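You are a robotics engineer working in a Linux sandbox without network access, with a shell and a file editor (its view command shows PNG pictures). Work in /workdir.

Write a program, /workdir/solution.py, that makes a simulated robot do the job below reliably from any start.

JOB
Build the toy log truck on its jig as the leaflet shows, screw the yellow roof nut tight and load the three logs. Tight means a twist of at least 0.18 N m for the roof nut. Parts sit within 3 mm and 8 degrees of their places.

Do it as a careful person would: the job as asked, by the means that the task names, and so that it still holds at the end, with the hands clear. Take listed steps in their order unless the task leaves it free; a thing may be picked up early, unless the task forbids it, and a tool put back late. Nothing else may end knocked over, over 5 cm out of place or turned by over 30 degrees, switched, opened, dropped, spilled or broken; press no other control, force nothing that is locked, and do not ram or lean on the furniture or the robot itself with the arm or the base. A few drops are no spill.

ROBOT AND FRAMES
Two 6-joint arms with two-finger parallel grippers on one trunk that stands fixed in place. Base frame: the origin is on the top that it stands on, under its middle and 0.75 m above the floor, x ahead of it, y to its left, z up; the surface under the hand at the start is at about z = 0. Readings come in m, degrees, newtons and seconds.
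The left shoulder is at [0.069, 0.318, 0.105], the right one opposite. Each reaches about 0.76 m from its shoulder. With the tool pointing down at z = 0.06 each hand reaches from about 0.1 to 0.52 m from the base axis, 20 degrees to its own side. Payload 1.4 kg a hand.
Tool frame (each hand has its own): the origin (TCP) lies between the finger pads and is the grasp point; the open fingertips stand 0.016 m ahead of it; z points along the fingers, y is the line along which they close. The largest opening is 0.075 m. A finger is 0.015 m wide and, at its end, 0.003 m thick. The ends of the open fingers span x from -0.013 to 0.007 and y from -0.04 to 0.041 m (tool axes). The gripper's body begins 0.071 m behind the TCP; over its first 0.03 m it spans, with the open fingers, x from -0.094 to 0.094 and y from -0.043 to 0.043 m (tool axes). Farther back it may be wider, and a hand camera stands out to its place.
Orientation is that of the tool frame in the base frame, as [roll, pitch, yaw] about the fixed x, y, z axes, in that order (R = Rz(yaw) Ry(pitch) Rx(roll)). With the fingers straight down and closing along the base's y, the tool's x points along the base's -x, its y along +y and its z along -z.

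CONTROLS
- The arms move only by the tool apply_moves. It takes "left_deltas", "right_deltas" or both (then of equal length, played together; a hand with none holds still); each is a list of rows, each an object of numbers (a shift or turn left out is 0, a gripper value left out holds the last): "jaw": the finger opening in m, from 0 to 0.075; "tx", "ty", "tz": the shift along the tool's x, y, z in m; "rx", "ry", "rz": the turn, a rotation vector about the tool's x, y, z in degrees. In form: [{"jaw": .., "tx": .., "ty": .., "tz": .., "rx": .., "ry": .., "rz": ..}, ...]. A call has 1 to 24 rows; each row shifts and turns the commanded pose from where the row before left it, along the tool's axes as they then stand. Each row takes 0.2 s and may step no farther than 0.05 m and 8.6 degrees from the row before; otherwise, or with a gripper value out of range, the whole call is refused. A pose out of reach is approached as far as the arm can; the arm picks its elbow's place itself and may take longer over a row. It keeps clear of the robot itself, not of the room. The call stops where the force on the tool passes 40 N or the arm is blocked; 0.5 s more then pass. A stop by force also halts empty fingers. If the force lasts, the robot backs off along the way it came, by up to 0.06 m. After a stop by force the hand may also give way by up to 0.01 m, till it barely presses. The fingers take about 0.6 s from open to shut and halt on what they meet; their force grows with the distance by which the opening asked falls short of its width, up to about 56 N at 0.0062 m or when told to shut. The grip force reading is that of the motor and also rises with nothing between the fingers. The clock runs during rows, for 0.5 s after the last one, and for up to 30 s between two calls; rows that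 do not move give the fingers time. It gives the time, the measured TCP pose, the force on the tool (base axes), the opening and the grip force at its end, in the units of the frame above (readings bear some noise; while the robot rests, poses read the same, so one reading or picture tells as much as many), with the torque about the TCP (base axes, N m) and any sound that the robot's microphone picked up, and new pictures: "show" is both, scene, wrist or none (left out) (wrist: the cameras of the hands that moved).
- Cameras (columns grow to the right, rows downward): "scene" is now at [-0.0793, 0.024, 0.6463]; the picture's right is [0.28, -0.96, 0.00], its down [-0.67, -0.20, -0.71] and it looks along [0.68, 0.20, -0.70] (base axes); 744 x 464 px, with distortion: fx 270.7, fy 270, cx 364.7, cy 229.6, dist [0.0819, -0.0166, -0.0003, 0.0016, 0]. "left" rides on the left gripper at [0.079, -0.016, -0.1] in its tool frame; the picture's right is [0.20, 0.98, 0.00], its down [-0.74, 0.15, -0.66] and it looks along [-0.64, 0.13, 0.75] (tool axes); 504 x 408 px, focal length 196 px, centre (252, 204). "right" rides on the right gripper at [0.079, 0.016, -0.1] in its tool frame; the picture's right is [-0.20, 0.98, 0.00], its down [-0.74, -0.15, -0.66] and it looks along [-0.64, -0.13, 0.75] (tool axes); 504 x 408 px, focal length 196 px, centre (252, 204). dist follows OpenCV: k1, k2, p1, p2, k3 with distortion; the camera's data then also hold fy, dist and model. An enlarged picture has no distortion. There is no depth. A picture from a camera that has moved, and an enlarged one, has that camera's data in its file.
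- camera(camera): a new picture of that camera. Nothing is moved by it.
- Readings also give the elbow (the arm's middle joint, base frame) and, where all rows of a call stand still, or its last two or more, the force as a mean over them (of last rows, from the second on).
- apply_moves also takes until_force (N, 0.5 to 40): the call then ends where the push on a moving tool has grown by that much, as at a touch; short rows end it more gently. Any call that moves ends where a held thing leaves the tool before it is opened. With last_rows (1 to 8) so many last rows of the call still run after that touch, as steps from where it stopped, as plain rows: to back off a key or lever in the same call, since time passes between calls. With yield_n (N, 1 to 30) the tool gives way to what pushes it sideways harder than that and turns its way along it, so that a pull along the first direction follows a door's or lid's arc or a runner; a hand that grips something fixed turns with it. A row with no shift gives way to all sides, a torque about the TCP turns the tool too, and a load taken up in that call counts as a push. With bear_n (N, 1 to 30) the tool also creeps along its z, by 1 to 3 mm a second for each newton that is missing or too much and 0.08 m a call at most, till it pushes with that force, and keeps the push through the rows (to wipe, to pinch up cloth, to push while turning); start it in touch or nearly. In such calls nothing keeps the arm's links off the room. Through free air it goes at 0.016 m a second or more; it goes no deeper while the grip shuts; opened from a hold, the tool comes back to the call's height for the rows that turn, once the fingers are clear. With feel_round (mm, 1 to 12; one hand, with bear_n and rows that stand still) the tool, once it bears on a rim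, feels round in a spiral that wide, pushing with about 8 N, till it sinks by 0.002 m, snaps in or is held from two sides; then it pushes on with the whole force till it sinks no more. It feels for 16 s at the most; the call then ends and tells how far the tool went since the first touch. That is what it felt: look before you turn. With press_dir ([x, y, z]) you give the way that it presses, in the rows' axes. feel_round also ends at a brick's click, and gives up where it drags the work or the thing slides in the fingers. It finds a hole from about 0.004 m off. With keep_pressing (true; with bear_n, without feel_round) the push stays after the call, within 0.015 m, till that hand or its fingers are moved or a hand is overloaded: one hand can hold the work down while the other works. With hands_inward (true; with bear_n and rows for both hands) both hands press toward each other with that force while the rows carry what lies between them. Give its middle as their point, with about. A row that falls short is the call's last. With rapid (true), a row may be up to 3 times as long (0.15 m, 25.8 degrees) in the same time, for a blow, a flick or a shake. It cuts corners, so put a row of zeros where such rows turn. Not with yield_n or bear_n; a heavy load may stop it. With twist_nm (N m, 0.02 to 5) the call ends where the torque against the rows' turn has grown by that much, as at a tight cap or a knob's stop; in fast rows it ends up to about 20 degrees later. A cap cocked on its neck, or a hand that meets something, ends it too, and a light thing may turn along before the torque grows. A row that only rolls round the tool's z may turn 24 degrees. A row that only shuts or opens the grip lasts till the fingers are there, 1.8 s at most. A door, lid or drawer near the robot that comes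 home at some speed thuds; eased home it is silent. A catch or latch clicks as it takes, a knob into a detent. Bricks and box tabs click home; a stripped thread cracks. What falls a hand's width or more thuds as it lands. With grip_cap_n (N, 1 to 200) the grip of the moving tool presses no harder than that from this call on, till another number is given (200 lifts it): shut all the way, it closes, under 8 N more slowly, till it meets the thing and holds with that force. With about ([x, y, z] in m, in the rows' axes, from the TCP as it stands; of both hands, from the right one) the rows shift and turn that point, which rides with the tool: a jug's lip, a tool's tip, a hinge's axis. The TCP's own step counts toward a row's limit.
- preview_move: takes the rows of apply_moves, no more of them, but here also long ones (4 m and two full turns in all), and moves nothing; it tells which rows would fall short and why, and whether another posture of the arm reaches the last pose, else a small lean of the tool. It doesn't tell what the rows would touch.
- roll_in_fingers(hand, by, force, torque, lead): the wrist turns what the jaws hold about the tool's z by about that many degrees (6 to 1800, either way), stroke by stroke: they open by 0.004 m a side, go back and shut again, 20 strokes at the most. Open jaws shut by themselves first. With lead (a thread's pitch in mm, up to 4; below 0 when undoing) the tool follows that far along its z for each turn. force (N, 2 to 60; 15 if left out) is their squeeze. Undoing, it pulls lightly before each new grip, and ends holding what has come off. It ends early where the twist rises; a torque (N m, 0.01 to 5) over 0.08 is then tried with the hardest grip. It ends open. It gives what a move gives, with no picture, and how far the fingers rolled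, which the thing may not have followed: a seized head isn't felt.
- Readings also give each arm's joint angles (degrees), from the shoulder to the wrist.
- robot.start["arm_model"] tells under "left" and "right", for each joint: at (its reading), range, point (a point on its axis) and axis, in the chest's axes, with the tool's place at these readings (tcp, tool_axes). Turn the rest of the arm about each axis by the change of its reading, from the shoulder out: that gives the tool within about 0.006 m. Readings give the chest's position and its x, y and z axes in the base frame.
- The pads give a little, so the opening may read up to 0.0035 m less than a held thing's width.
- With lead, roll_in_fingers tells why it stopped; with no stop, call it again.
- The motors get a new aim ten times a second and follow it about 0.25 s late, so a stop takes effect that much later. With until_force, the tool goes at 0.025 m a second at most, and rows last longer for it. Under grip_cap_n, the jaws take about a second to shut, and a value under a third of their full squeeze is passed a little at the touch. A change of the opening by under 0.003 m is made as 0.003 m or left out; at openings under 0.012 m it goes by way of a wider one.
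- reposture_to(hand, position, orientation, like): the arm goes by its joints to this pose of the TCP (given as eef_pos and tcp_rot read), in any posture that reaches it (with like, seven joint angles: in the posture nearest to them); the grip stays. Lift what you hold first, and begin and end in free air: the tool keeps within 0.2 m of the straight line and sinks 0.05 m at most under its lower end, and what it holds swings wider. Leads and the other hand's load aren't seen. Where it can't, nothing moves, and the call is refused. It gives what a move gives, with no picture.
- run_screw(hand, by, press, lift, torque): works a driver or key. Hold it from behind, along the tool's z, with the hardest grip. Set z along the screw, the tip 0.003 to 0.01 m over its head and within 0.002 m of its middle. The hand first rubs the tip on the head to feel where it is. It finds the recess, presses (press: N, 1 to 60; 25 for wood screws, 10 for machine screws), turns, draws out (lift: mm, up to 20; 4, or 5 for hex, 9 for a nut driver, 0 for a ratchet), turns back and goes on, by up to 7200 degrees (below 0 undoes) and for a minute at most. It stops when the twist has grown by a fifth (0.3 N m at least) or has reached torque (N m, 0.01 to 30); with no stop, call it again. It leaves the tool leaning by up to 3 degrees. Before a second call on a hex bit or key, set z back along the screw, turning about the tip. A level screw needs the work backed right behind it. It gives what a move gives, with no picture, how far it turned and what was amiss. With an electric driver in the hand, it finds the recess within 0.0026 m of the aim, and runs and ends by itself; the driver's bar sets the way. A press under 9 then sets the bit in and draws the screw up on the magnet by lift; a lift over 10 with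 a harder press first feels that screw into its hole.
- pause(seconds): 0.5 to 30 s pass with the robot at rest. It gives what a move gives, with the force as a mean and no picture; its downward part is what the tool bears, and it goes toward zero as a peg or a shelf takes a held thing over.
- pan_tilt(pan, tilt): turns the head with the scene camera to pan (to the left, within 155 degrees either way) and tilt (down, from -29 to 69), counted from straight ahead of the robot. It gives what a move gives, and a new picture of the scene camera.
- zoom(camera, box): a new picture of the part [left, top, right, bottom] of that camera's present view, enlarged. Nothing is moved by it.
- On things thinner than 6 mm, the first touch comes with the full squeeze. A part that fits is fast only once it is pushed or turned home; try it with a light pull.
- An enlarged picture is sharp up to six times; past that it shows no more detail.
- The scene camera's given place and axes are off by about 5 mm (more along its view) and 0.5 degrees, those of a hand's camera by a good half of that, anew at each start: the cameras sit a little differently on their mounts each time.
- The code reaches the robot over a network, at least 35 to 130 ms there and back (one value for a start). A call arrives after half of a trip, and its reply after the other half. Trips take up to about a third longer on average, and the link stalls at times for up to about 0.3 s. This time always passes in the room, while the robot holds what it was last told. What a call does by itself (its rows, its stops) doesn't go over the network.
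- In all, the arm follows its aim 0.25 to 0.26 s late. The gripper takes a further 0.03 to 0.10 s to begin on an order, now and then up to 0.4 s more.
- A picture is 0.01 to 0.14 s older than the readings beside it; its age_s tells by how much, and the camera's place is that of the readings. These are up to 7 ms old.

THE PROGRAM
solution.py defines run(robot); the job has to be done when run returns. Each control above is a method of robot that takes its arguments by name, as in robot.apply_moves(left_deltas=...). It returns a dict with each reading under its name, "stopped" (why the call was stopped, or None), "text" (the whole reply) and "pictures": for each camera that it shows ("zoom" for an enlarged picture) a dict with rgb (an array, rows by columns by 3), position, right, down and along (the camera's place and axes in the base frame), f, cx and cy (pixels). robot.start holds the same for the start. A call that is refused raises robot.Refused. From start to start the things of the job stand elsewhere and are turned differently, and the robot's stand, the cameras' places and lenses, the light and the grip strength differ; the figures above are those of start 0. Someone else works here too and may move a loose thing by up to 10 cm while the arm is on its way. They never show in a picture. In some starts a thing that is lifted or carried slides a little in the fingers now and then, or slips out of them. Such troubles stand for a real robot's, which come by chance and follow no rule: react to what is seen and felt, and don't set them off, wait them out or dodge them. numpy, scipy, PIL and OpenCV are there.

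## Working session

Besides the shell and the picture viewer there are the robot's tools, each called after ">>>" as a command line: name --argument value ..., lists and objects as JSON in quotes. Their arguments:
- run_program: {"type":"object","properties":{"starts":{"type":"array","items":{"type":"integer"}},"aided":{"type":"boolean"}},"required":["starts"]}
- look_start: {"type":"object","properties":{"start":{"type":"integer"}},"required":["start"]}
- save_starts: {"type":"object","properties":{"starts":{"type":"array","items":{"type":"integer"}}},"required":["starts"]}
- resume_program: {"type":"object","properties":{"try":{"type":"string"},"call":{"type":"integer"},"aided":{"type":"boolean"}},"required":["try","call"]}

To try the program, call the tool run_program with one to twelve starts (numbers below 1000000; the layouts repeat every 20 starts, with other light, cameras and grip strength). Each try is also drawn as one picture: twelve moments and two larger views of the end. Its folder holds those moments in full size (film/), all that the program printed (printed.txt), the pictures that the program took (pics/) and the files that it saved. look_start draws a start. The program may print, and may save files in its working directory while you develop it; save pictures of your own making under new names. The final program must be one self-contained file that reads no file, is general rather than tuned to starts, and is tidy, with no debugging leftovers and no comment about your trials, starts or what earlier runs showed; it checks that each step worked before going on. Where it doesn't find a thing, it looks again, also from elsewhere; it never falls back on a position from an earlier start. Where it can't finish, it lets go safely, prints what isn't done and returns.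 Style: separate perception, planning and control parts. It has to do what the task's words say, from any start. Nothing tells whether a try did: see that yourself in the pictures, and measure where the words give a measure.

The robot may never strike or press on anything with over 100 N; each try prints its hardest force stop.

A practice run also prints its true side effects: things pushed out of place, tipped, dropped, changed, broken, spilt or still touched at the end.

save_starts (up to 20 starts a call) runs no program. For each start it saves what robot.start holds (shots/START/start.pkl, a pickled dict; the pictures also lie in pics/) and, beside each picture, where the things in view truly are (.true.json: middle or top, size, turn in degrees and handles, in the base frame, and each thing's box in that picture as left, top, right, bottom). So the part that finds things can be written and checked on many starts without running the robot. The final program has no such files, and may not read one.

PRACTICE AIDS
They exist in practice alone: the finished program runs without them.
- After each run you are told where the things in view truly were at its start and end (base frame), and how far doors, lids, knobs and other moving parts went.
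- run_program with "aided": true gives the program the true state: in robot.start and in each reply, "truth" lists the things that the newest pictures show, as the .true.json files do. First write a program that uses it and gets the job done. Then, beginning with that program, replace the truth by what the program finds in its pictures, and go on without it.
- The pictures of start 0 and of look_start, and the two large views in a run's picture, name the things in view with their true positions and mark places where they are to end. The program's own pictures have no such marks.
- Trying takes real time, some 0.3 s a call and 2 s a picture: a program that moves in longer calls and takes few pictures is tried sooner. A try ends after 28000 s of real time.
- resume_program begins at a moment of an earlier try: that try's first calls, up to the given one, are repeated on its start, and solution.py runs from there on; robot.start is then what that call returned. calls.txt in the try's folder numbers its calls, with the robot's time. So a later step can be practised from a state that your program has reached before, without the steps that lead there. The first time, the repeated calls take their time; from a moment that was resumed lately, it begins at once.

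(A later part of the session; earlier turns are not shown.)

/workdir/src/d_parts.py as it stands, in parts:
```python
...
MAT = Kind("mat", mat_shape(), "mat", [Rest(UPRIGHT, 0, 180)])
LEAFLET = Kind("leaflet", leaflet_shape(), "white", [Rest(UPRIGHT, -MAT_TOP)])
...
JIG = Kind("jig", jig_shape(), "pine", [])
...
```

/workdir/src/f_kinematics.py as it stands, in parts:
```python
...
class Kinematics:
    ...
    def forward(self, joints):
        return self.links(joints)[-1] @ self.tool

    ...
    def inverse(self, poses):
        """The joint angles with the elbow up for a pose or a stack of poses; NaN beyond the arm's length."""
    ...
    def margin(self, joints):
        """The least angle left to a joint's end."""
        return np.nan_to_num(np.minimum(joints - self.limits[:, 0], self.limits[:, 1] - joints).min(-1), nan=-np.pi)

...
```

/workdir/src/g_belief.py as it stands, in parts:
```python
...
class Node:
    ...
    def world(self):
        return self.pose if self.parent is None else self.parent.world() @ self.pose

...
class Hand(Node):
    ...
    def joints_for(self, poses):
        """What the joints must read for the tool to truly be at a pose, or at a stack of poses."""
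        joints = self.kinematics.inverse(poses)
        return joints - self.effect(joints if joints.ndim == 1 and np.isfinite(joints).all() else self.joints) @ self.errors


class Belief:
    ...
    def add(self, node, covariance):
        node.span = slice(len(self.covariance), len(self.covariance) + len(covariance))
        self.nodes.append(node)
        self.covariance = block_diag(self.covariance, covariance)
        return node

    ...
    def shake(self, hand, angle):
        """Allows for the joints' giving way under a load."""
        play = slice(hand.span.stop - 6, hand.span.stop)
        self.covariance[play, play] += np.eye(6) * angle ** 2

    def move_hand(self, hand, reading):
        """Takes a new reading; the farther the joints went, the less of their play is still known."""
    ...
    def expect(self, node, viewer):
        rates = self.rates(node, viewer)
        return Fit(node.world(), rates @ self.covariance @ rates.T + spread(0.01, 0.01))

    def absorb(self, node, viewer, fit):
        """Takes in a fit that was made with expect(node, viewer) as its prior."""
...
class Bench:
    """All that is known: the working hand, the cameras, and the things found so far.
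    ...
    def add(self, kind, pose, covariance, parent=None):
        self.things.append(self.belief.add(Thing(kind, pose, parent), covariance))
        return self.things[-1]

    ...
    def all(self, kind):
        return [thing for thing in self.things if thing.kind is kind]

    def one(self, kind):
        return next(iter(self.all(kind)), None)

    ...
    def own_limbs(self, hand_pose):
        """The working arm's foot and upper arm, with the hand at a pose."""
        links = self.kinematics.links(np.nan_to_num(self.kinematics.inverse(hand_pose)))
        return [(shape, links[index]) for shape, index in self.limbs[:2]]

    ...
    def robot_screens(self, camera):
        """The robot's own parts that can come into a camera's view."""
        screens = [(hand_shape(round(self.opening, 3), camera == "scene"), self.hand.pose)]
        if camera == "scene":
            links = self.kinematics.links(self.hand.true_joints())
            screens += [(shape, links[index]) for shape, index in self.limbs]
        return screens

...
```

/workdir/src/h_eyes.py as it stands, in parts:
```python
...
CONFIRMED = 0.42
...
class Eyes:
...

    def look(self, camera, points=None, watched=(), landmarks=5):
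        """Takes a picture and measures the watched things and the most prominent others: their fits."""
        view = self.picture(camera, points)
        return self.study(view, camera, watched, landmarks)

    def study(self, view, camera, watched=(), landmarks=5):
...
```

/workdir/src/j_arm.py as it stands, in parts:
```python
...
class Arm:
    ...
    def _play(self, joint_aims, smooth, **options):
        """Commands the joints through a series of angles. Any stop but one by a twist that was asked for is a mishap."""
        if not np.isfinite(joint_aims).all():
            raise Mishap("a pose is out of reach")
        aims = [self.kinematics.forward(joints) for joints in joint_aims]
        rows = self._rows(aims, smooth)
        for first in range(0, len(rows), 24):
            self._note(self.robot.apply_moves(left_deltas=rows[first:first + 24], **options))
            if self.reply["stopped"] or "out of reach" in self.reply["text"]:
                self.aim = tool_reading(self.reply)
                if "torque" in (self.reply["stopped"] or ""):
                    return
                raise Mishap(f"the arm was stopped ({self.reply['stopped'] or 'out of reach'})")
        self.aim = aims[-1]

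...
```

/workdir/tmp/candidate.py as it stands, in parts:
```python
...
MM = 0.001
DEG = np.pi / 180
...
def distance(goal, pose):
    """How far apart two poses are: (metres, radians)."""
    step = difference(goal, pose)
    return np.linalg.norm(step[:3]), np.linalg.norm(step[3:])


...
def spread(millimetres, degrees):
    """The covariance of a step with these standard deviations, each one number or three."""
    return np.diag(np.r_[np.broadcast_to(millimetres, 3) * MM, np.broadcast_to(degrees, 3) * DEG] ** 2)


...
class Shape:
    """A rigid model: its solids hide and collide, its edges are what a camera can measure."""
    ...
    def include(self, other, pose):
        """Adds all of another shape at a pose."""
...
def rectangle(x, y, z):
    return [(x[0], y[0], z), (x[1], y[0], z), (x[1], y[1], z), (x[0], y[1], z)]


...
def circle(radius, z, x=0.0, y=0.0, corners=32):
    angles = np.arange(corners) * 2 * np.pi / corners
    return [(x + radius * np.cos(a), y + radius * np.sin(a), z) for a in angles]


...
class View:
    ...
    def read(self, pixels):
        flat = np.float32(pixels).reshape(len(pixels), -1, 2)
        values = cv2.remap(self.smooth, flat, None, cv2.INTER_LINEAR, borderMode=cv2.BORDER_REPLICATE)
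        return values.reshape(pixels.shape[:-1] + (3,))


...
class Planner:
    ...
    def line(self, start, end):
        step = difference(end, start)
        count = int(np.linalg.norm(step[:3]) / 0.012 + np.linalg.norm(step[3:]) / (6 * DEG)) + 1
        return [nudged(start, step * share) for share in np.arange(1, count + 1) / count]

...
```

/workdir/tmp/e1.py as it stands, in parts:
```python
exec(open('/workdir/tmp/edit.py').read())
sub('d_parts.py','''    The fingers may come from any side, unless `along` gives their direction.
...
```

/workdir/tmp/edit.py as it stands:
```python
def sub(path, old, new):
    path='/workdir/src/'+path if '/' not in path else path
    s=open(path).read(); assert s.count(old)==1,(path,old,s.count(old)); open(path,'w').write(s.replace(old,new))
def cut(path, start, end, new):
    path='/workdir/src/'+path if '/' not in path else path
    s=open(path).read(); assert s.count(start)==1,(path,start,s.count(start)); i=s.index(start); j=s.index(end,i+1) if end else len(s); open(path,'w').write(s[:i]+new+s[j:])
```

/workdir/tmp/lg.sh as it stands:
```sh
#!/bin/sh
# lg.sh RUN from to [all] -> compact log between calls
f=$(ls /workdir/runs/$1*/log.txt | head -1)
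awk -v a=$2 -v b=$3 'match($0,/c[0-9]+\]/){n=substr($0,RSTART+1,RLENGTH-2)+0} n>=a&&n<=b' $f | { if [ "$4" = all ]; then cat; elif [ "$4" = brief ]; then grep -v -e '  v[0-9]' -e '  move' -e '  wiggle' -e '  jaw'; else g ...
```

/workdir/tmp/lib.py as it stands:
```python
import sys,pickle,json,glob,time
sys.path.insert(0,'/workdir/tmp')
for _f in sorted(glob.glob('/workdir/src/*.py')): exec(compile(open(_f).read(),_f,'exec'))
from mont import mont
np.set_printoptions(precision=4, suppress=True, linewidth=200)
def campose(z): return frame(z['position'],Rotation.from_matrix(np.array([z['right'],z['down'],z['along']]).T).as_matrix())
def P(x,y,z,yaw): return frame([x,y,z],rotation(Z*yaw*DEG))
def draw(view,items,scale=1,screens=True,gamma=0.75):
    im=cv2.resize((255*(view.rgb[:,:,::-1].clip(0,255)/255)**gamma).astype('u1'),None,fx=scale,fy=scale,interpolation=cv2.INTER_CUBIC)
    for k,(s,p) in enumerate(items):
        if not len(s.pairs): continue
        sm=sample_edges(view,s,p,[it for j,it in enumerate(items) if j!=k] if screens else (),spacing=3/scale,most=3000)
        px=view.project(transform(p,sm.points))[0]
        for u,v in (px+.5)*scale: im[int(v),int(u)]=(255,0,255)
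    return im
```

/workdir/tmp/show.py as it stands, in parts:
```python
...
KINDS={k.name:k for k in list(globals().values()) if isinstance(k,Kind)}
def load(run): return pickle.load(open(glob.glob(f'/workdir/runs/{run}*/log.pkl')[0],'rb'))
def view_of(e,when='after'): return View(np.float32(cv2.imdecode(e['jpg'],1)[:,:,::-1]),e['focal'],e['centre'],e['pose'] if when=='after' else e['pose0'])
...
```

View /workdir/tmp/m.png

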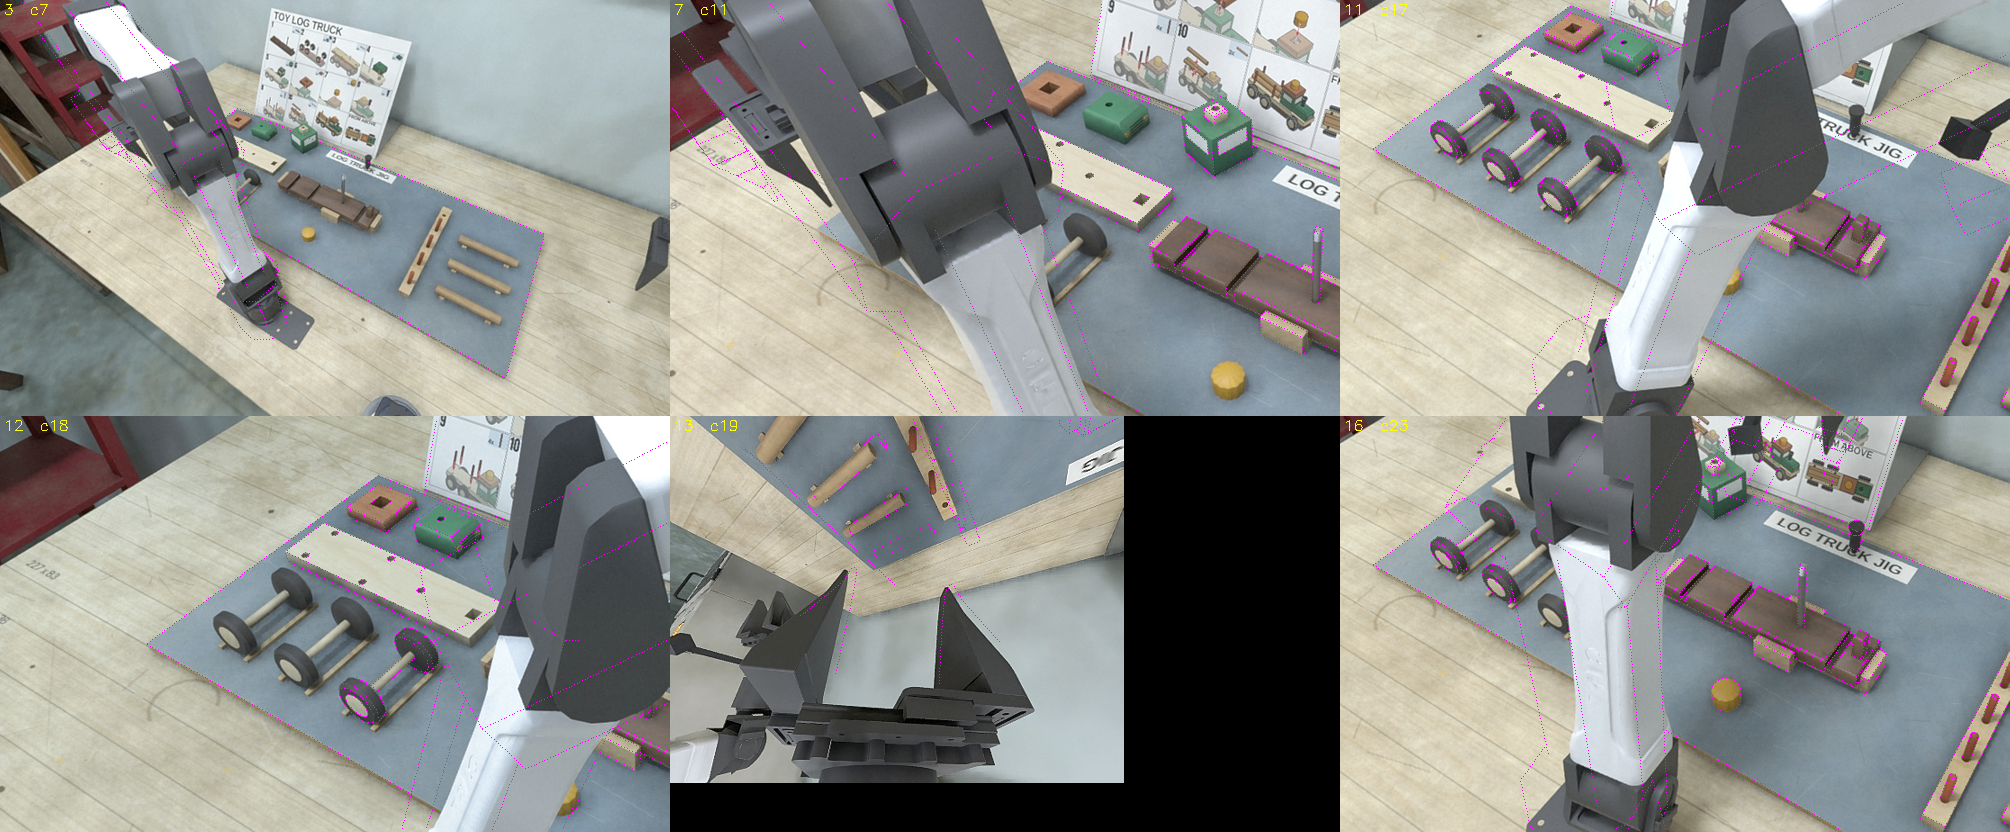

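```bash
cd /workdir; sed -n 26,125p src/b_shapes.py; cat src/f_kinematics.py | sed -n 5,70p
```

```text
@dataclass
class Solid:
    points: np.ndarray
    planes: np.ndarray
    paint: str

    def __post_init__(self):
        self.middle = (self.points.min(0) + self.points.max(0)) / 2
        self.radius = np.linalg.norm(self.points - self.middle, axis=1).max()


class Shape:
    """A rigid model: its solids hide and collide, its edges are what a camera can measure."""

    def __init__(self):
        self.solids = []
        self.points = np.zeros((0, 3))
        self.pairs = np.zeros((0, 2), int)
        self.normals = np.zeros((0, 2, 3))
        self.rounded = np.zeros(0, bool)
        self.paints = np.zeros(0, int)

    def _add_edges(self, points, pairs, normals, rounded, paint):
        self.pairs = np.vstack([self.pairs, np.asarray(pairs, int).reshape(-1, 2) + len(self.points)])
        self.points = np.vstack([self.points, points])
        self.normals = np.vstack([self.normals, np.reshape(normals, (-1, 2, 3))])
        self.rounded = np.r_[self.rounded, rounded].astype(bool)
        self.paints = np.r_[self.paints, np.full(len(pairs), list(PAINTS).index(paint))]

    def solid(self, points, paint, crease=25, edges=True):
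        """Adds a convex solid. Edges flatter than `crease` degrees show only as outlines."""
        points = np.asarray(points, float) * MM
        hull = ConvexHull(points)
        normals = hull.equations[:, :3]
        face = np.repeat(np.arange(len(normals)), 3)
        other = hull.neighbors.ravel()
        pairs = hull.simplices[:, [[1, 2], [0, 2], [0, 1]]].reshape(-1, 2)
        cosine = np.sum(normals[face] * normals[other], 1)
        keep = (other > face) & (cosine < np.cos(DEG)) & edges
        self._add_edges(points, pairs[keep], np.stack([normals[face], normals[other]], 1)[keep],
                        cosine[keep] > np.cos(crease * DEG), paint)
        planes = hull.equations[np.unique(hull.equations.round(5) + 0.0, axis=0, return_index=True)[1]]
        self.solids.append(Solid(points, planes, paint))
        return self

    def marking(self, points, normal, paint):
        """Adds the closed rim of a hole or of a painted patch; `paint` is what surrounds it."""
        index = np.arange(len(points))
        self._add_edges(np.asarray(points, float) * MM, np.c_[index, np.roll(index, 1)],
                        np.tile(normal, (len(points), 2, 1)), np.zeros(len(points)), paint)
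        return self

    def keep_edges(self, keep):
        self.pairs, self.normals = self.pairs[keep], self.normals[keep]
        self.rounded, self.paints = self.rounded[keep], self.paints[keep]

    def include(self, other, pose):
        """Adds all of another shape at a pose."""
        self.pairs = np.vstack([self.pairs, other.pairs + len(self.points)])
        self.points = np.vstack([self.points, transform(pose, other.points)])
        self.normals = np.vstack([self.normals, other.normals @ pose[:3, :3].T])
        self.rounded = np.r_[self.rounded, other.rounded]
        self.paints = np.r_[self.paints, other.paints]
        for solid in other.solids:
            self.solids.append(Solid(transform(pose, solid.points), solid.planes @ inverse(pose), solid.paint))
        return self

    @cached_property
    def middle(self):
        return (self.points.min(0) + self.points.max(0)) / 2

    @cached_property
    def radius(self):
        return np.linalg.norm(self.points - self.middle, axis=1).max()

    @cached_property
    def probes(self):
        """Points some 3 mm apart on all edges and one inside each solid, for testing contact with other shapes."""
        start, end = self.points[self.pairs[:, 0]], self.points[self.pairs[:, 1]]
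        counts = np.ceil(np.linalg.norm(end - start, axis=1) / (3 * MM)).astype(int) + 1
        points = np.vstack([np.linspace(a, b, count) for a, b, count in zip(start, end, counts)])
        outermost = np.argsort(-np.linalg.norm(points - self.middle, axis=1))
        cells = np.round(points[outermost] / (2.5 * MM))
        kept = outermost[np.unique(cells, axis=0, return_index=True)[1]]
        return np.vstack([points[kept], *(solid.middle for solid in self.solids)])

    def hides(self, points, eye):
        """Which points this shape hides from the eye, all in the shape's frame."""
        hidden = np.zeros(len(points), bool)
        rays = eye - points
        lengths = np.sum(rays ** 2, 1)

        def pass_near(body):
            along = np.clip(np.sum((body.middle - points) * rays, 1) / lengths, 0, 1)
            return np.linalg.norm(points + along[:, None] * rays - body.middle, axis=1) < body.radius

        for solid in self.solids if pass_near(self).any() else ():
            near = np.flatnonzero(pass_near(solid) & ~hidden)
            if len(near):
                height = points[near] @ solid.planes[:, :3].T + solid.planes[:, 3] + 0.25 * MM
# ======================================================================================================

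def angle_about(axis, a, b):
    """The turn about an axis that brings a into line with b; a and b may be stacks of vectors."""
    return np.arctan2(np.sum((a @ skew(axis).T) * b, -1), np.sum(a * b, -1) - (a @ axis) * (b @ axis))


def spin(axis, angles, vectors):
    """Stacks of vectors turned about an axis by their angles."""
    along = (vectors @ axis)[..., None] * axis
    return along + (vectors - along) * np.cos(angles)[..., None] + vectors @ skew(axis).T * np.sin(angles)[..., None]


class Kinematics:
    """Six joints: a turn about the upright, three parallel pitches, and two wrist axes that meet."""

    def __init__(self, model, chest):
        self.used = [i for i, axis in enumerate(model["axis"]) if any(axis)]
        self.rest = np.array(model["at"])[self.used] * DEG
        self.limits = np.array(model["range"])[self.used] * DEG
        self.points = transform(chest, np.array(model["point"])[self.used])
        self.axes = unit(np.array(model["axis"])[self.used]) @ chest[:3, :3].T
        self.tool = chest @ frame(model["tcp"], Rotation.from_matrix(np.transpose(model["tool_axes"])).as_matrix())
        self.wrist = self.points[5] + self.axes[5] * (self.axes[5] @ (self.points[4] - self.points[5]))
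        self.base = self.points[0]

    def joint_motion(self, joint, change):
        axes = rotation(self.axes[joint] * change)
        return frame(self.points[joint] - axes @ self.points[joint], axes)

    def links(self, joints):
        """How far each link has moved from where it lies in the model."""
        motions = [self.joint_motion(i, change) for i, change in enumerate(joints - self.rest)]
        return list(itertools.accumulate(motions, np.matmul))

    def forward(self, joints):
        return self.links(joints)[-1] @ self.tool

    def screws(self, joints):
        """A point on each joint's axis, and the axis."""
        links = self.links(joints)
        points = np.array([transform(link, point) for link, point in zip(links, self.points)])
        return points, np.array([link[:3, :3] @ axis for link, axis in zip(links, self.axes)])

    def inverse(self, poses):
        """The joint angles with the elbow up for a pose or a stack of poses; NaN beyond the arm's length."""
        motions = poses @ inverse(self.tool)
        upright, normal, bend, roll = self.axes[[0, 1, 4, 5]]
        wrist = motions[..., :3, :3] @ self.wrist + motions[..., :3, 3] - self.base
        swing = angle_about(upright, self.wrist - self.base, wrist)
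        aimed, sideways = (spin(upright, -swing, motions[..., :3, :3] @ axis) for axis in (roll, bend))
        pitch = angle_about(normal, roll, aimed)
        bent = angle_about(bend, roll, spin(normal, -pitch, aimed))
        rolled = angle_about(roll, bend, spin(bend, -bent, spin(normal, -pitch, sideways)))
        upper, lower = self.points[2] - self.points[1], self.points[3] - self.points[2]
        span = spin(upright, -swing, wrist) + self.base - self.points[1] - spin(normal, pitch, self.wrist - self.points[3])
        cosine = (np.sum(span ** 2, -1) - upper @ upper - lower @ lower) / (2 * np.sqrt((upper @ upper) * (lower @ lower)))
        at_rest = angle_about(normal, upper, lower)
        elbow = np.sign(at_rest) * np.arccos(np.where(np.abs(cosine) < 0.97, cosine, np.nan)) - at_rest
        shoulder = angle_about(normal, upper + spin(normal, elbow, lower), span)
        joints = self.rest + np.stack([swing, shoulder, elbow, pitch - shoulder - elbow, bent, rolled], -1)
        return (joints + np.pi) % (2 * np.pi) - np.pi

    def margin(self, joints):
        """The least angle left to a joint's end."""
        return np.nan_to_num(np.minimum(joints - self.limits[:, 0], self.limits[:, 1] - joints).min(-1), nan=-np.pi)
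```

```bash
cd /workdir; W=200 tmp/lg.sh 021_start5 212 226 all | tail -22 | grep -v -e '^ *File' -e Traceback | head -14; echo; W=200 tmp/lg.sh 021_start6 815 828 all | grep '^c' | tail -9;  echo; W=220 tmp/lg.sh 021_start8 0 60 all | grep -e 'left' -e MIS -e forget -e seat
```

```text
 ~^^^^^^^^^^^^^^^
 fits = [self.eyes.look("left",points,[thing])[thing] for points in framings]
 ~~~~~~~~~~~~~~^^^^^^^^^^^^^^^^^^^^^^^^^
 return self.study(view,camera,watched,landmarks)
 ~~~~~~~~~~^^^^^^^^^^^^^^^^^^^^^^^^^^^^^^^^^^
 fits = _study(self,view,camera,*a,**k)
 fits[thing] = self.sight(view,camera,thing,doubt)
 ~~~~~~~~~~^^^^^^^^^^^^^^^^^^^^^^^^^^^^
 f = _sight(self,view,camera,thing,doubt)
 fit = align(view,thing.shape,self.belief.expect(seen,viewer),screens)
 samples = sample_edges(view,shape,prior.pose,screens,most=60)
 places = np.arange(spacing / 2,ends[-1],spacing)
ValueError: arange: cannot compute length


c824] move 4 (342,291,177) face 66 lean 10 miss [-0.3,-2.5,1.4,0,-0.1,-0.1] F [-0.4,-0.2,-0.9] 
c825] v439 left f196 wheel 0.72/122 d1.4,0.3; cab 0.54/42 d0.5,0.1; roof 0.73/34 d0.3,0.1; wheel 0.54/46 d0.6,0.3; roof 0.54/138 d0.3,0.1
c826] v440 left f687 roof 0.56/120 d0.1,0.3; wheel 0.59/157 d1.0,0.3; cab 0.80/63 d0.4,0.1; roof 0.47/333 d0.3,0.2; wheel 0.71/187 d0.2,0.0
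c827] v441 scene f2111 wheel 0.72/211 d0.9,0.2; wheel 0.63/202 d0.4,0.2; wheel 0.62/17 d0.1,0.0; cab 0.79/201 d0.2,0.1; roof 0.61/48 d0.8,0.1
c827] CHECK True roof nut [-0.2,0.3,0,0.0,0,0.0]
c827] ===== exhaust stack cpu 144 wall 1551
c827] plan (447,-49,59) face -39 lean 20 -> (338,238,123) face -2 lean 20 direct w 19 cost 0.1
c827] jaw 0.034 0.034
c828] Traceback (most recent call last):

c12] v8 left f196 deck 0.64/148 d56.3,5.8; hood 0.29/109 d1.2,0.3; roof 0.29/70 d1.5,0.2; mat 0.02/26 d0,0.0
c19] v13 left f196 log 0.72/70 d29.3,2.0; log 0.15/56 d0.8,0.2; log 0.01/48 d0,0.0; stake 0.39/15 d4.5,0.7; stake 0.06/78 d1.5,0.3; exhau 0.01/27 d0,0.0; stake 0.01/17 d0,0.0; stake 0.16/23 d2.9,0.4; mat 0.19/45 d1.7,0.5
c25] v18 left f196 chass 0.04/334 d2.5,0.4; wheel 0.00/22 d0,0.0; cab 0.23/124 d18.2,2.1; exhau 0.01/48 d0.2,0.0; deck 0.12/91 d3.8,0.5; hood 0.08/86 d7.5,0.7; roof 0.37/37 d45.1,3.6
c27] v19 left f196 wheel 0.09/127 d1.6,0.2; roof 0.00/20 d0,0.0; stake 0.37/29 d5.2,1.8; wheel 0.05/49 d3.4,0.3; stake 0.67/26 d13.8,6.7; stake 0.09/19 d0.1,0.0; roof 0.38/30 d30.9,2.6
c31] forget stake rack [357. 81. 17.] 1
c31] forget cab [432. 505. 44.] 1
c31] forget deck [384. 715. 20.] 1
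c31] forget wheel set [267. 529. 35.] 1
c31] forget wheel set [266. 614. 35.] 1
c31] forget hood [476. 633. 26.] 1
c31] forget exhaust stack [494. 55. 33.] 1
c31] forget log [346. -31. 20.] 1
c31] forget log [416. -30. 20.] 1
c38] v26 left f196 wheel 0.39/177 d18.1,2.9; roof 0.71/51 d22.9,2.1
c39] v27 left f593 wheel 0.67/394 d12.7,1.4
c45] v28 left f196 wheel 0.61/204 d7.1,1.3; roof 0.82/16 d1.3,0.2
c47] v29 left f485 wheel 0.69/389 d3.8,0.8
c52] v30 left f196 wheel 0.67/190 d1.0,0.7; roof 0.76/52 d5.5,0.7
c54] v31 left f196 wheel 0.65/190 d0.1,0.2; roof 0.09/35 d0.9,0.1; cab 0.24/146 d17.4,2.7; roof 0.73/13 d31.0,2.8; chass 0.72/231 d21.0,1.4
c55] v32 left f685 wheel 0.69/356 d0.1,0.1; chass 0.70/218 d0.5,0.8
c56] seat h 21.0 lead 36.2 [-9.1,16.3,36.2,1.2,0,-0.6] in hand [-3.1,-0.2,-6.0,-0.3,0,-0.4]
c56] MISHAP in check_hold the wheel set slid in the fingers
c58] v34 left f196 wheel 0.61/195 d6.1,0.3; roof 0.80/76 d8.6,1.0
```

```bash
cd /workdir; python - <<'E'
exec(open('/workdir/tmp/edit.py').read())
sub('f_kinematics.py','''        self.base = self.points[0]
''','''        self.base = self.points[0]
        self.upper, self.lower = np.diff(self.points[1:4], axis=0)
        self.bend = angle_about(self.axes[1], self.upper, self.lower)
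        self.limits[2, int(self.bend < 0)] = self.rest[2] - self.bend + np.sign(self.bend) * LEAST_BEND
''')
sub('f_kinematics.py','''        upper, lower = self.points[2] - self.points[1], self.points[3] - self.points[2]
''','''        upper, lower = self.upper, self.lower
''')
sub('f_kinematics.py','''        at_rest = angle_about(normal, upper, lower)
        elbow = np.sign(at_rest) * np.arccos(np.where(np.abs(cosine) < 0.97, cosine, np.nan)) - at_rest
''','''        elbow = np.sign(self.bend) * np.arccos(np.clip(cosine, -1, 1)) - self.bend
''')
sub('f_kinematics.py','"""The joint angles with the elbow up for a pose or a stack of poses; NaN beyond the arm\'s length."""','"""The joint angles with the elbow up for a pose or a stack of poses; beyond its length the arm is straight."""')
sub('f_kinematics.py','return np.nan_to_num(np.minimum(joints - self.limits[:, 0], self.limits[:, 1] - joints).min(-1), nan=-np.pi)','return np.minimum(joints - self.limits[:, 0], self.limits[:, 1] - joints).min(-1)')
sub('f_kinematics.py','''def angle_about(''','''LEAST_BEND = 11 * DEG


def angle_about(''')
sub('g_belief.py','joints if joints.ndim == 1 and np.isfinite(joints).all() else self.joints','joints if joints.ndim == 1 else self.joints')
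sub('g_belief.py','np.nan_to_num(self.kinematics.inverse(hand_pose))','self.kinematics.inverse(hand_pose)')
sub('j_arm.py','''        if not np.isfinite(joint_aims).all():
''','''        if self.kinematics.margin(joint_aims).min() < -5 * DEG:
''')
sub('h_eyes.py','''    def look(self, camera''','''    def locate_hand(self, view):
        """Fits all resting things as one body, since one alone could be taken for its like: whether they were found."""
        bench, belief, whole = self.bench, self.belief, Shape()
        mat, viewer, held = bench.one(MAT), bench.cameras["left"], bench.held()
        for thing in bench.things:
            if thing is not held and thing.kind not in (JIG, LEAFLET):
                whole.include(thing.shape, inverse(mat.pose) @ thing.world())
        screens = bench.robot_screens("left") + ([(held.shape, held.world())] if held else [])
        before = belief.covariance.copy()
        for doubt in (0, 1.5 * DEG, 3 * DEG):
            belief.shake(bench.hand, doubt)
            prior = belief.expect(mat, viewer)
            fit = align(view, whole, prior, screens)
            if fit.support > CONFIRMED:
                fit.spread = np.linalg.inv(np.linalg.inv(prior.spread) + np.linalg.inv(fit.spread + spread(2, 0.4)))
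                belief.absorb(mat, viewer, fit)
                view.pose = viewer.world()
                return True
        belief.covariance = before
        return False

    def look(self, camera''')
E
cat > tmp/t_loc.py <<'E'
exec(open('/workdir/tmp/show.py').read().split("if __name__")[0])
import sys
# replay the first looks of a run offline: scene poses as found, hand from prior
for run in sys.argv[1:]:
    L=load(run)['log']; st=pickle.load(open('/workdir/shots/0/start.pkl','rb'))
    class R: start=st
    b=Bench(st); eyes=Eyes(R,b); first=True
    for e in L[:20]:
        if e['camera']!='left': continue
        s=e['before']
        if first:
            b.cameras['left'].pose=s['mount']; b.mount=s['mount']; first=False; seen=0
        for n,p,h in s['things'][seen:]:
            if n=='mat': t=b.add(KINDS[n],p,spread((1,1,.1),(.02,.02,.1)))
            else: t=b.add(KINDS[n],p,spread((1,1,.3),(.2,.2,1)))
        seen=len(s['things']); b.opening=s['opening']
        b.belief.move_hand(b.hand,b.kinematics.forward(s['joints']))
        v=view_of(e); v.pose=b.cameras['left'].world(); p0=v.pose; t=time.time()
        al=align; rec=[]
        def align(*a):
            f=al(*a); rec.append(f'{f.support:.2f}/{f.count}'); return f
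        ok=eyes.locate_hand(v); align=al; dt=time.time()-t
        fits=eyes.study(v,'left',(),9)
        print(run,e['i'],ok,rec,f'{dt:.1f}s',np.round(np.array(distance(v.pose,p0))/(MM,DEG),1),' '.join(f'{t.kind.name[:4]} {f.support:.2f}' for t,f in fits.items() if f.count))
E
python tmp/t_loc.py 021_start10 021_start8 021_start9 021_start0
```

```text
021_start10 8 True ['0.63/388'] 0.3s [28.8  7.3] whee 0.71 deck 0.92 hood 0.73 roof 0.80 mat 0.57
021_start10 13 True ['0.20/386', '0.74/349'] 0.4s [46.8  2.1] log 0.81 log 0.84 log 0.75 stak 0.72 stak 0.87 stak 0.83 mat 0.85
021_start10 18 True ['0.52/381'] 0.2s [16.6  2.6] deck 0.85 chas 0.71 cab 0.75 exha 0.75 hood 0.52 roof 0.35 mat 0.73
021_start10 19 True ['0.48/354'] 0.2s [8.6 0.5] chas 0.46 whee 0.49 deck 0.78 log 0.25 stak 0.09 stak 0.15 cab 0.78 stak 0.16 whee 0.67
021_start8 8 True ['0.62/383'] 0.3s [11.1  4.6] whee 0.65 deck 0.82 hood 0.68 roof 0.79 mat 0.67
021_start8 13 True ['0.25/338', '0.75/336'] 0.4s [24.2  2.5] log 0.82 log 0.83 log 0.80 stak 0.86 stak 0.90 exha 0.85 stak 0.64 mat 0.86
021_start8 18 True ['0.74/395'] 0.2s [9.9 1.6] cab 0.81 deck 0.88 hood 0.66 chas 0.67 roof 0.76 mat 0.76
021_start8 19 True ['0.63/366'] 0.2s [5.2 1.3] chas 0.68 whee 0.64 cab 0.75 stak 0.74 stak 0.98 deck 0.85 exha 0.66 whee 0.53 stak 0.09
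021_start9 8 True ['0.76/391'] 0.3s [16.5  6.2] whee 0.63 deck 0.92 hood 0.72 roof 0.82 mat 0.56
021_start9 13 True ['0.03/349', '0.76/327'] 0.5s [34.5  2.4] log 0.80 log 0.85 log 0.79 stak 0.77 stak 0.88 stak 0.68 mat 0.89
021_start9 18 True ['0.57/383'] 0.2s [12.1  2.2] cab 0.78 deck 0.75 chas 0.72 exha 0.74 hood 0.46 roof 0.31 mat 0.67
021_start9 19 True ['0.58/360'] 0.2s [8.7 0.4] chas 0.69 whee 0.64 whee 0.50 deck 0.79 cab 0.70 stak 0.74 stak 0.95 stak 0.16 exha 0.74
021_start0 8 True ['0.84/344'] 0.3s [7.3 2.4] deck 0.87 roof 0.78 cab 0.91 mat 0.82
021_start0 13 True ['0.79/372'] 0.2s [9.5 1.2] log 0.85 log 0.88 log 0.83 exha 0.73 stak 0.72 stak 0.95 stak 0.52 mat 0.86
021_start0 18 True ['0.74/190'] 0.2s [5.5 0.3] chas 0.73 exha 0.74 deck 0.90 whee 0.51 cab 0.84 hood 0.66 roof 0.78 mat 0.73
021_start0 19 True ['0.69/354'] 0.2s [1.3 0.4] chas 0.69 whee 0.64 roof 0.91 log 0.71 deck 0.83 stak 0.97 stak 0.74 stak 0.75 exha 0.78
```

```bash
cd /workdir; cat > tmp/t_err.py <<'E'
exec(open('/workdir/tmp/show.py').read().split("if __name__")[0])
st=pickle.load(open('/workdir/shots/0/start.pkl','rb')); b=Bench(st); K=b.kinematics
runs=sys.argv[1:]; W,H=330,170
im=np.full((H*len(runs),W*6,3),255,'u1')
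for r,run in enumerate(runs):
    L=load(run)['log']; Q=[];E=[]
    for e in L:
        if e['camera']=='left' and e['focal']<200 and e['i']>20 and sum(f[1]>.5 for f in e['fits'])>=2:
            s=e['after']; Q.append(s['joints']); E.append(K.inverse(s['hand'])-s['joints'])
    Q=np.array(Q)/DEG;E=np.array(E)/DEG
    for j in range(6):
        lo,hi=Q[:,j].min(),Q[:,j].max(); m=np.median(E[:,j])
        cv2.rectangle(im,(j*W,r*H),(j*W+W-1,r*H+H-1),(0,0,0)); 
        for d in (-2,-1,0,1,2): cv2.line(im,(j*W,r*H+H//2-d*25),(j*W+W,r*H+H//2-d*25),(220,220,220))
        for k,(q,e) in enumerate(zip(Q[:,j],E[:,j])): cv2.circle(im,(int(j*W+10+(q-lo)/(hi-lo)*(W-20)),int(r*H+H/2-np.clip(e-m,-3.3,3.3)*25)),2,(255-255*k//len(Q),0,255*k//len(Q)),-1)
        cv2.putText(im,f'{run[4:]} j{j} q {lo:.0f}..{hi:.0f} med {m:.1f}',(j*W+4,r*H+14),0,.45,(0,0,0))
cv2.imwrite('/workdir/tmp/m.png',im)
E
python tmp/t_err.py 021_start0 021_start4 021_start2 021_start3 021_start6 021_start7 021_start9
```

```text
(no output)
```

View /workdir/tmp/m.png

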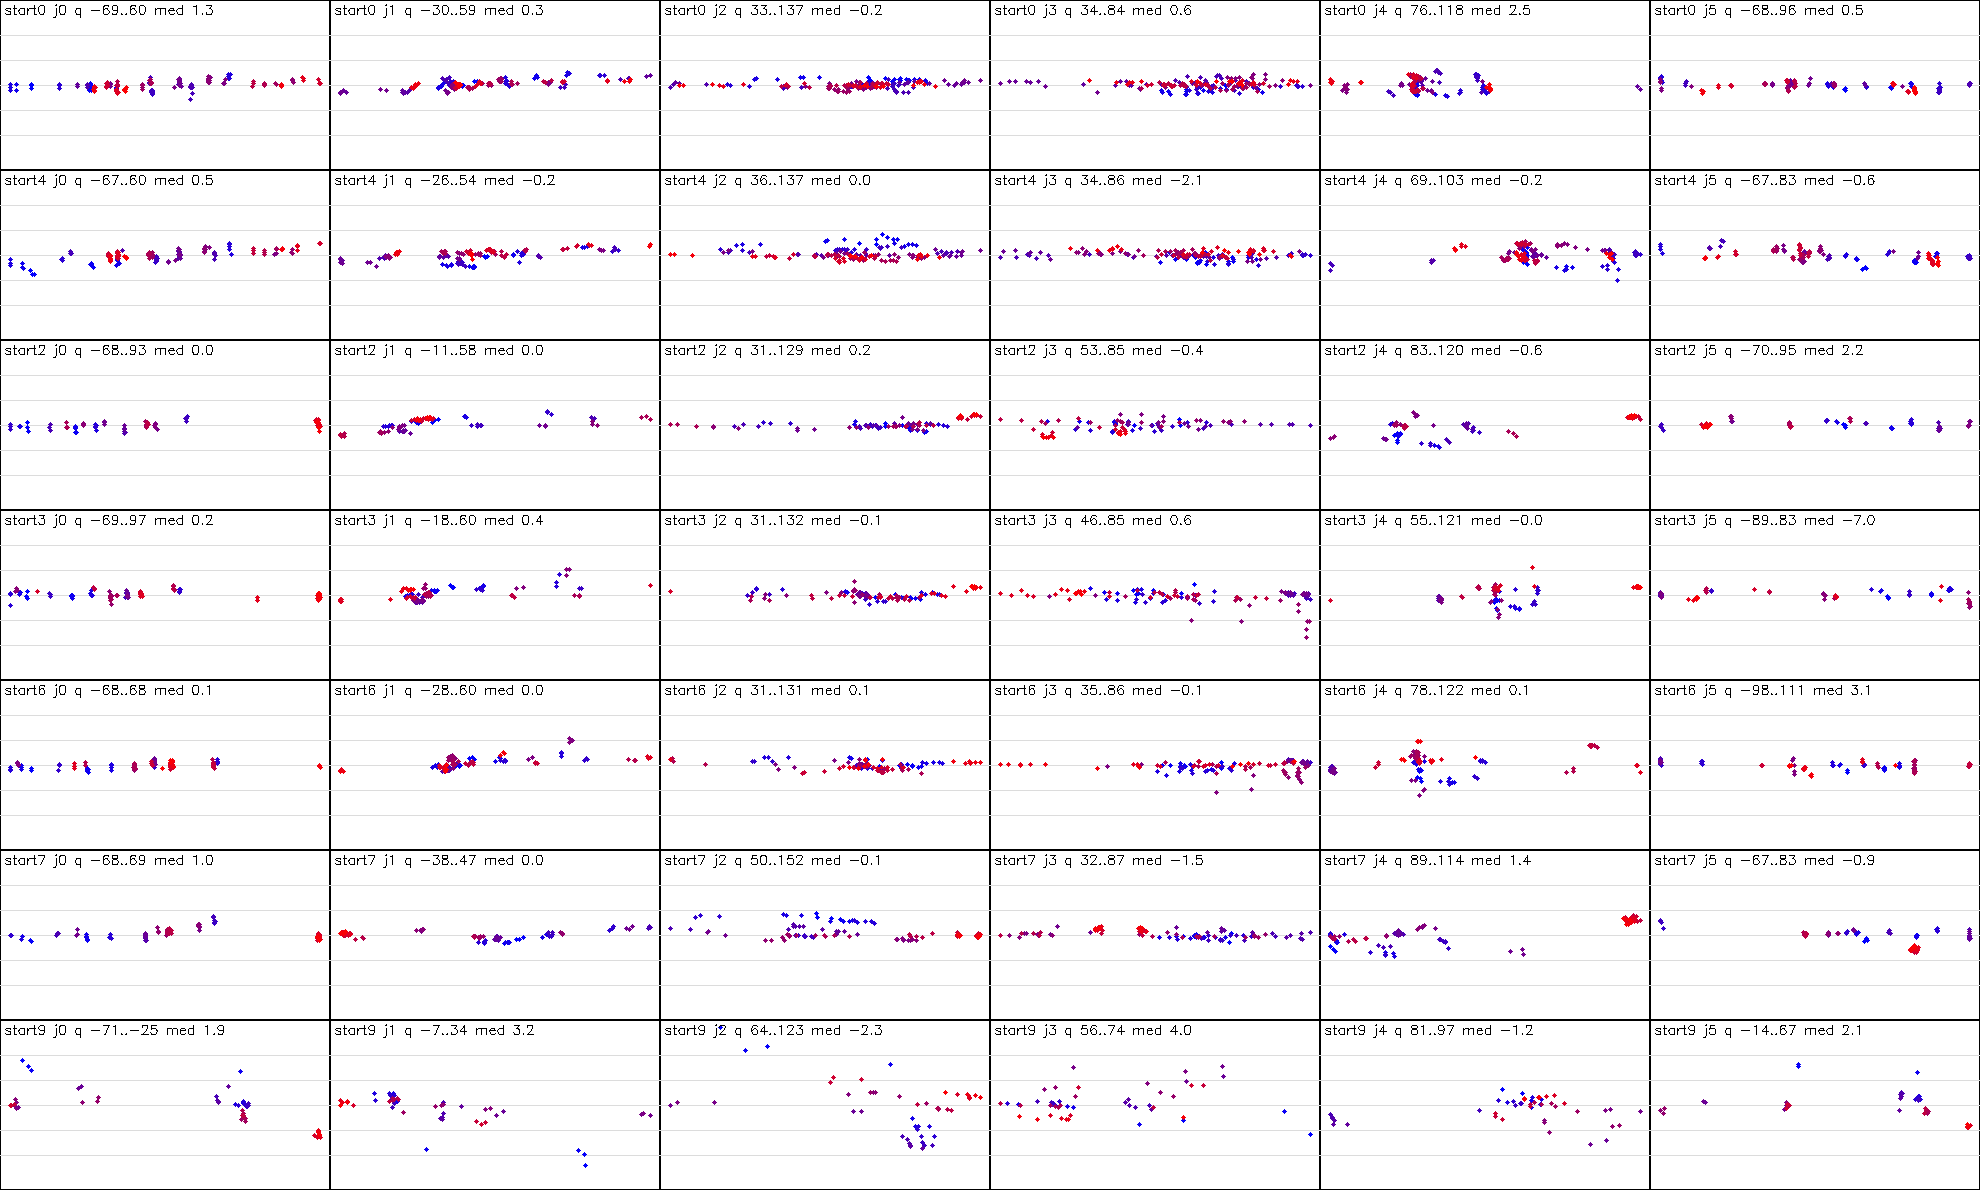

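```bash
cd /workdir && ls && wc -l src/*.py && cat build.sh && ls tmp | head -80 && ls runs 2>/dev/null | tail; ls
```

```text
backup
build.sh
pics
runs
shots
solution.py
src
start0
tmp
   123 src/a_geometry.py
   180 src/b_shapes.py
   281 src/c_edges.py
   283 src/d_parts.py
    84 src/e_detect.py
    91 src/f_kinematics.py
   211 src/g_belief.py
   191 src/h_eyes.py
   293 src/i_planner.py
    99 src/j_arm.py
   424 src/k_job.py
  2260 total
#!/bin/sh
# ./build.sh            -> final solution.py ;  ./build.sh tmp/x.py ... -> with dev hooks appended
cd /workdir && cat src/*.py "$@" > tmp/candidate.py && (cd tmp && python -c "import runpy; runpy.run_path('candidate.py')['run']") && cp tmp/candidate.py solution.py && wc -l solution.py
ba2.pkl
base.py
cam3.pkl
candidate.py
dev.py
e1.py
e2.py
e3.py
edit.py
hook.py
lg.sh
lib.py
log.txt
m.png
m1.png
models0.py
mont.py
ortho.py
paints.pkl
plan_test.py
resume.py
resumed.py
show.py
state.py
t1.py
t10.py
t11.py
t12.py
t13.py
t14.py
t15.py
t16.py
t2.py
t20.py
t21.py
t22.py
t3.py
t4.py
t5.py
t6.py
t6b.py
t7.py
t8.py
t9.py
t_err.py
t_loc.py
t_stake.py
t_sup.py
t_tone.py
v.py
x_nut.py
x_strip.py
021_start0
021_start10
021_start2
021_start3
021_start4
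021_start5
021_start6
021_start7
021_start8
021_start9
backup
build.sh
pics
runs
shots
solution.py
src
start0
tmp
```

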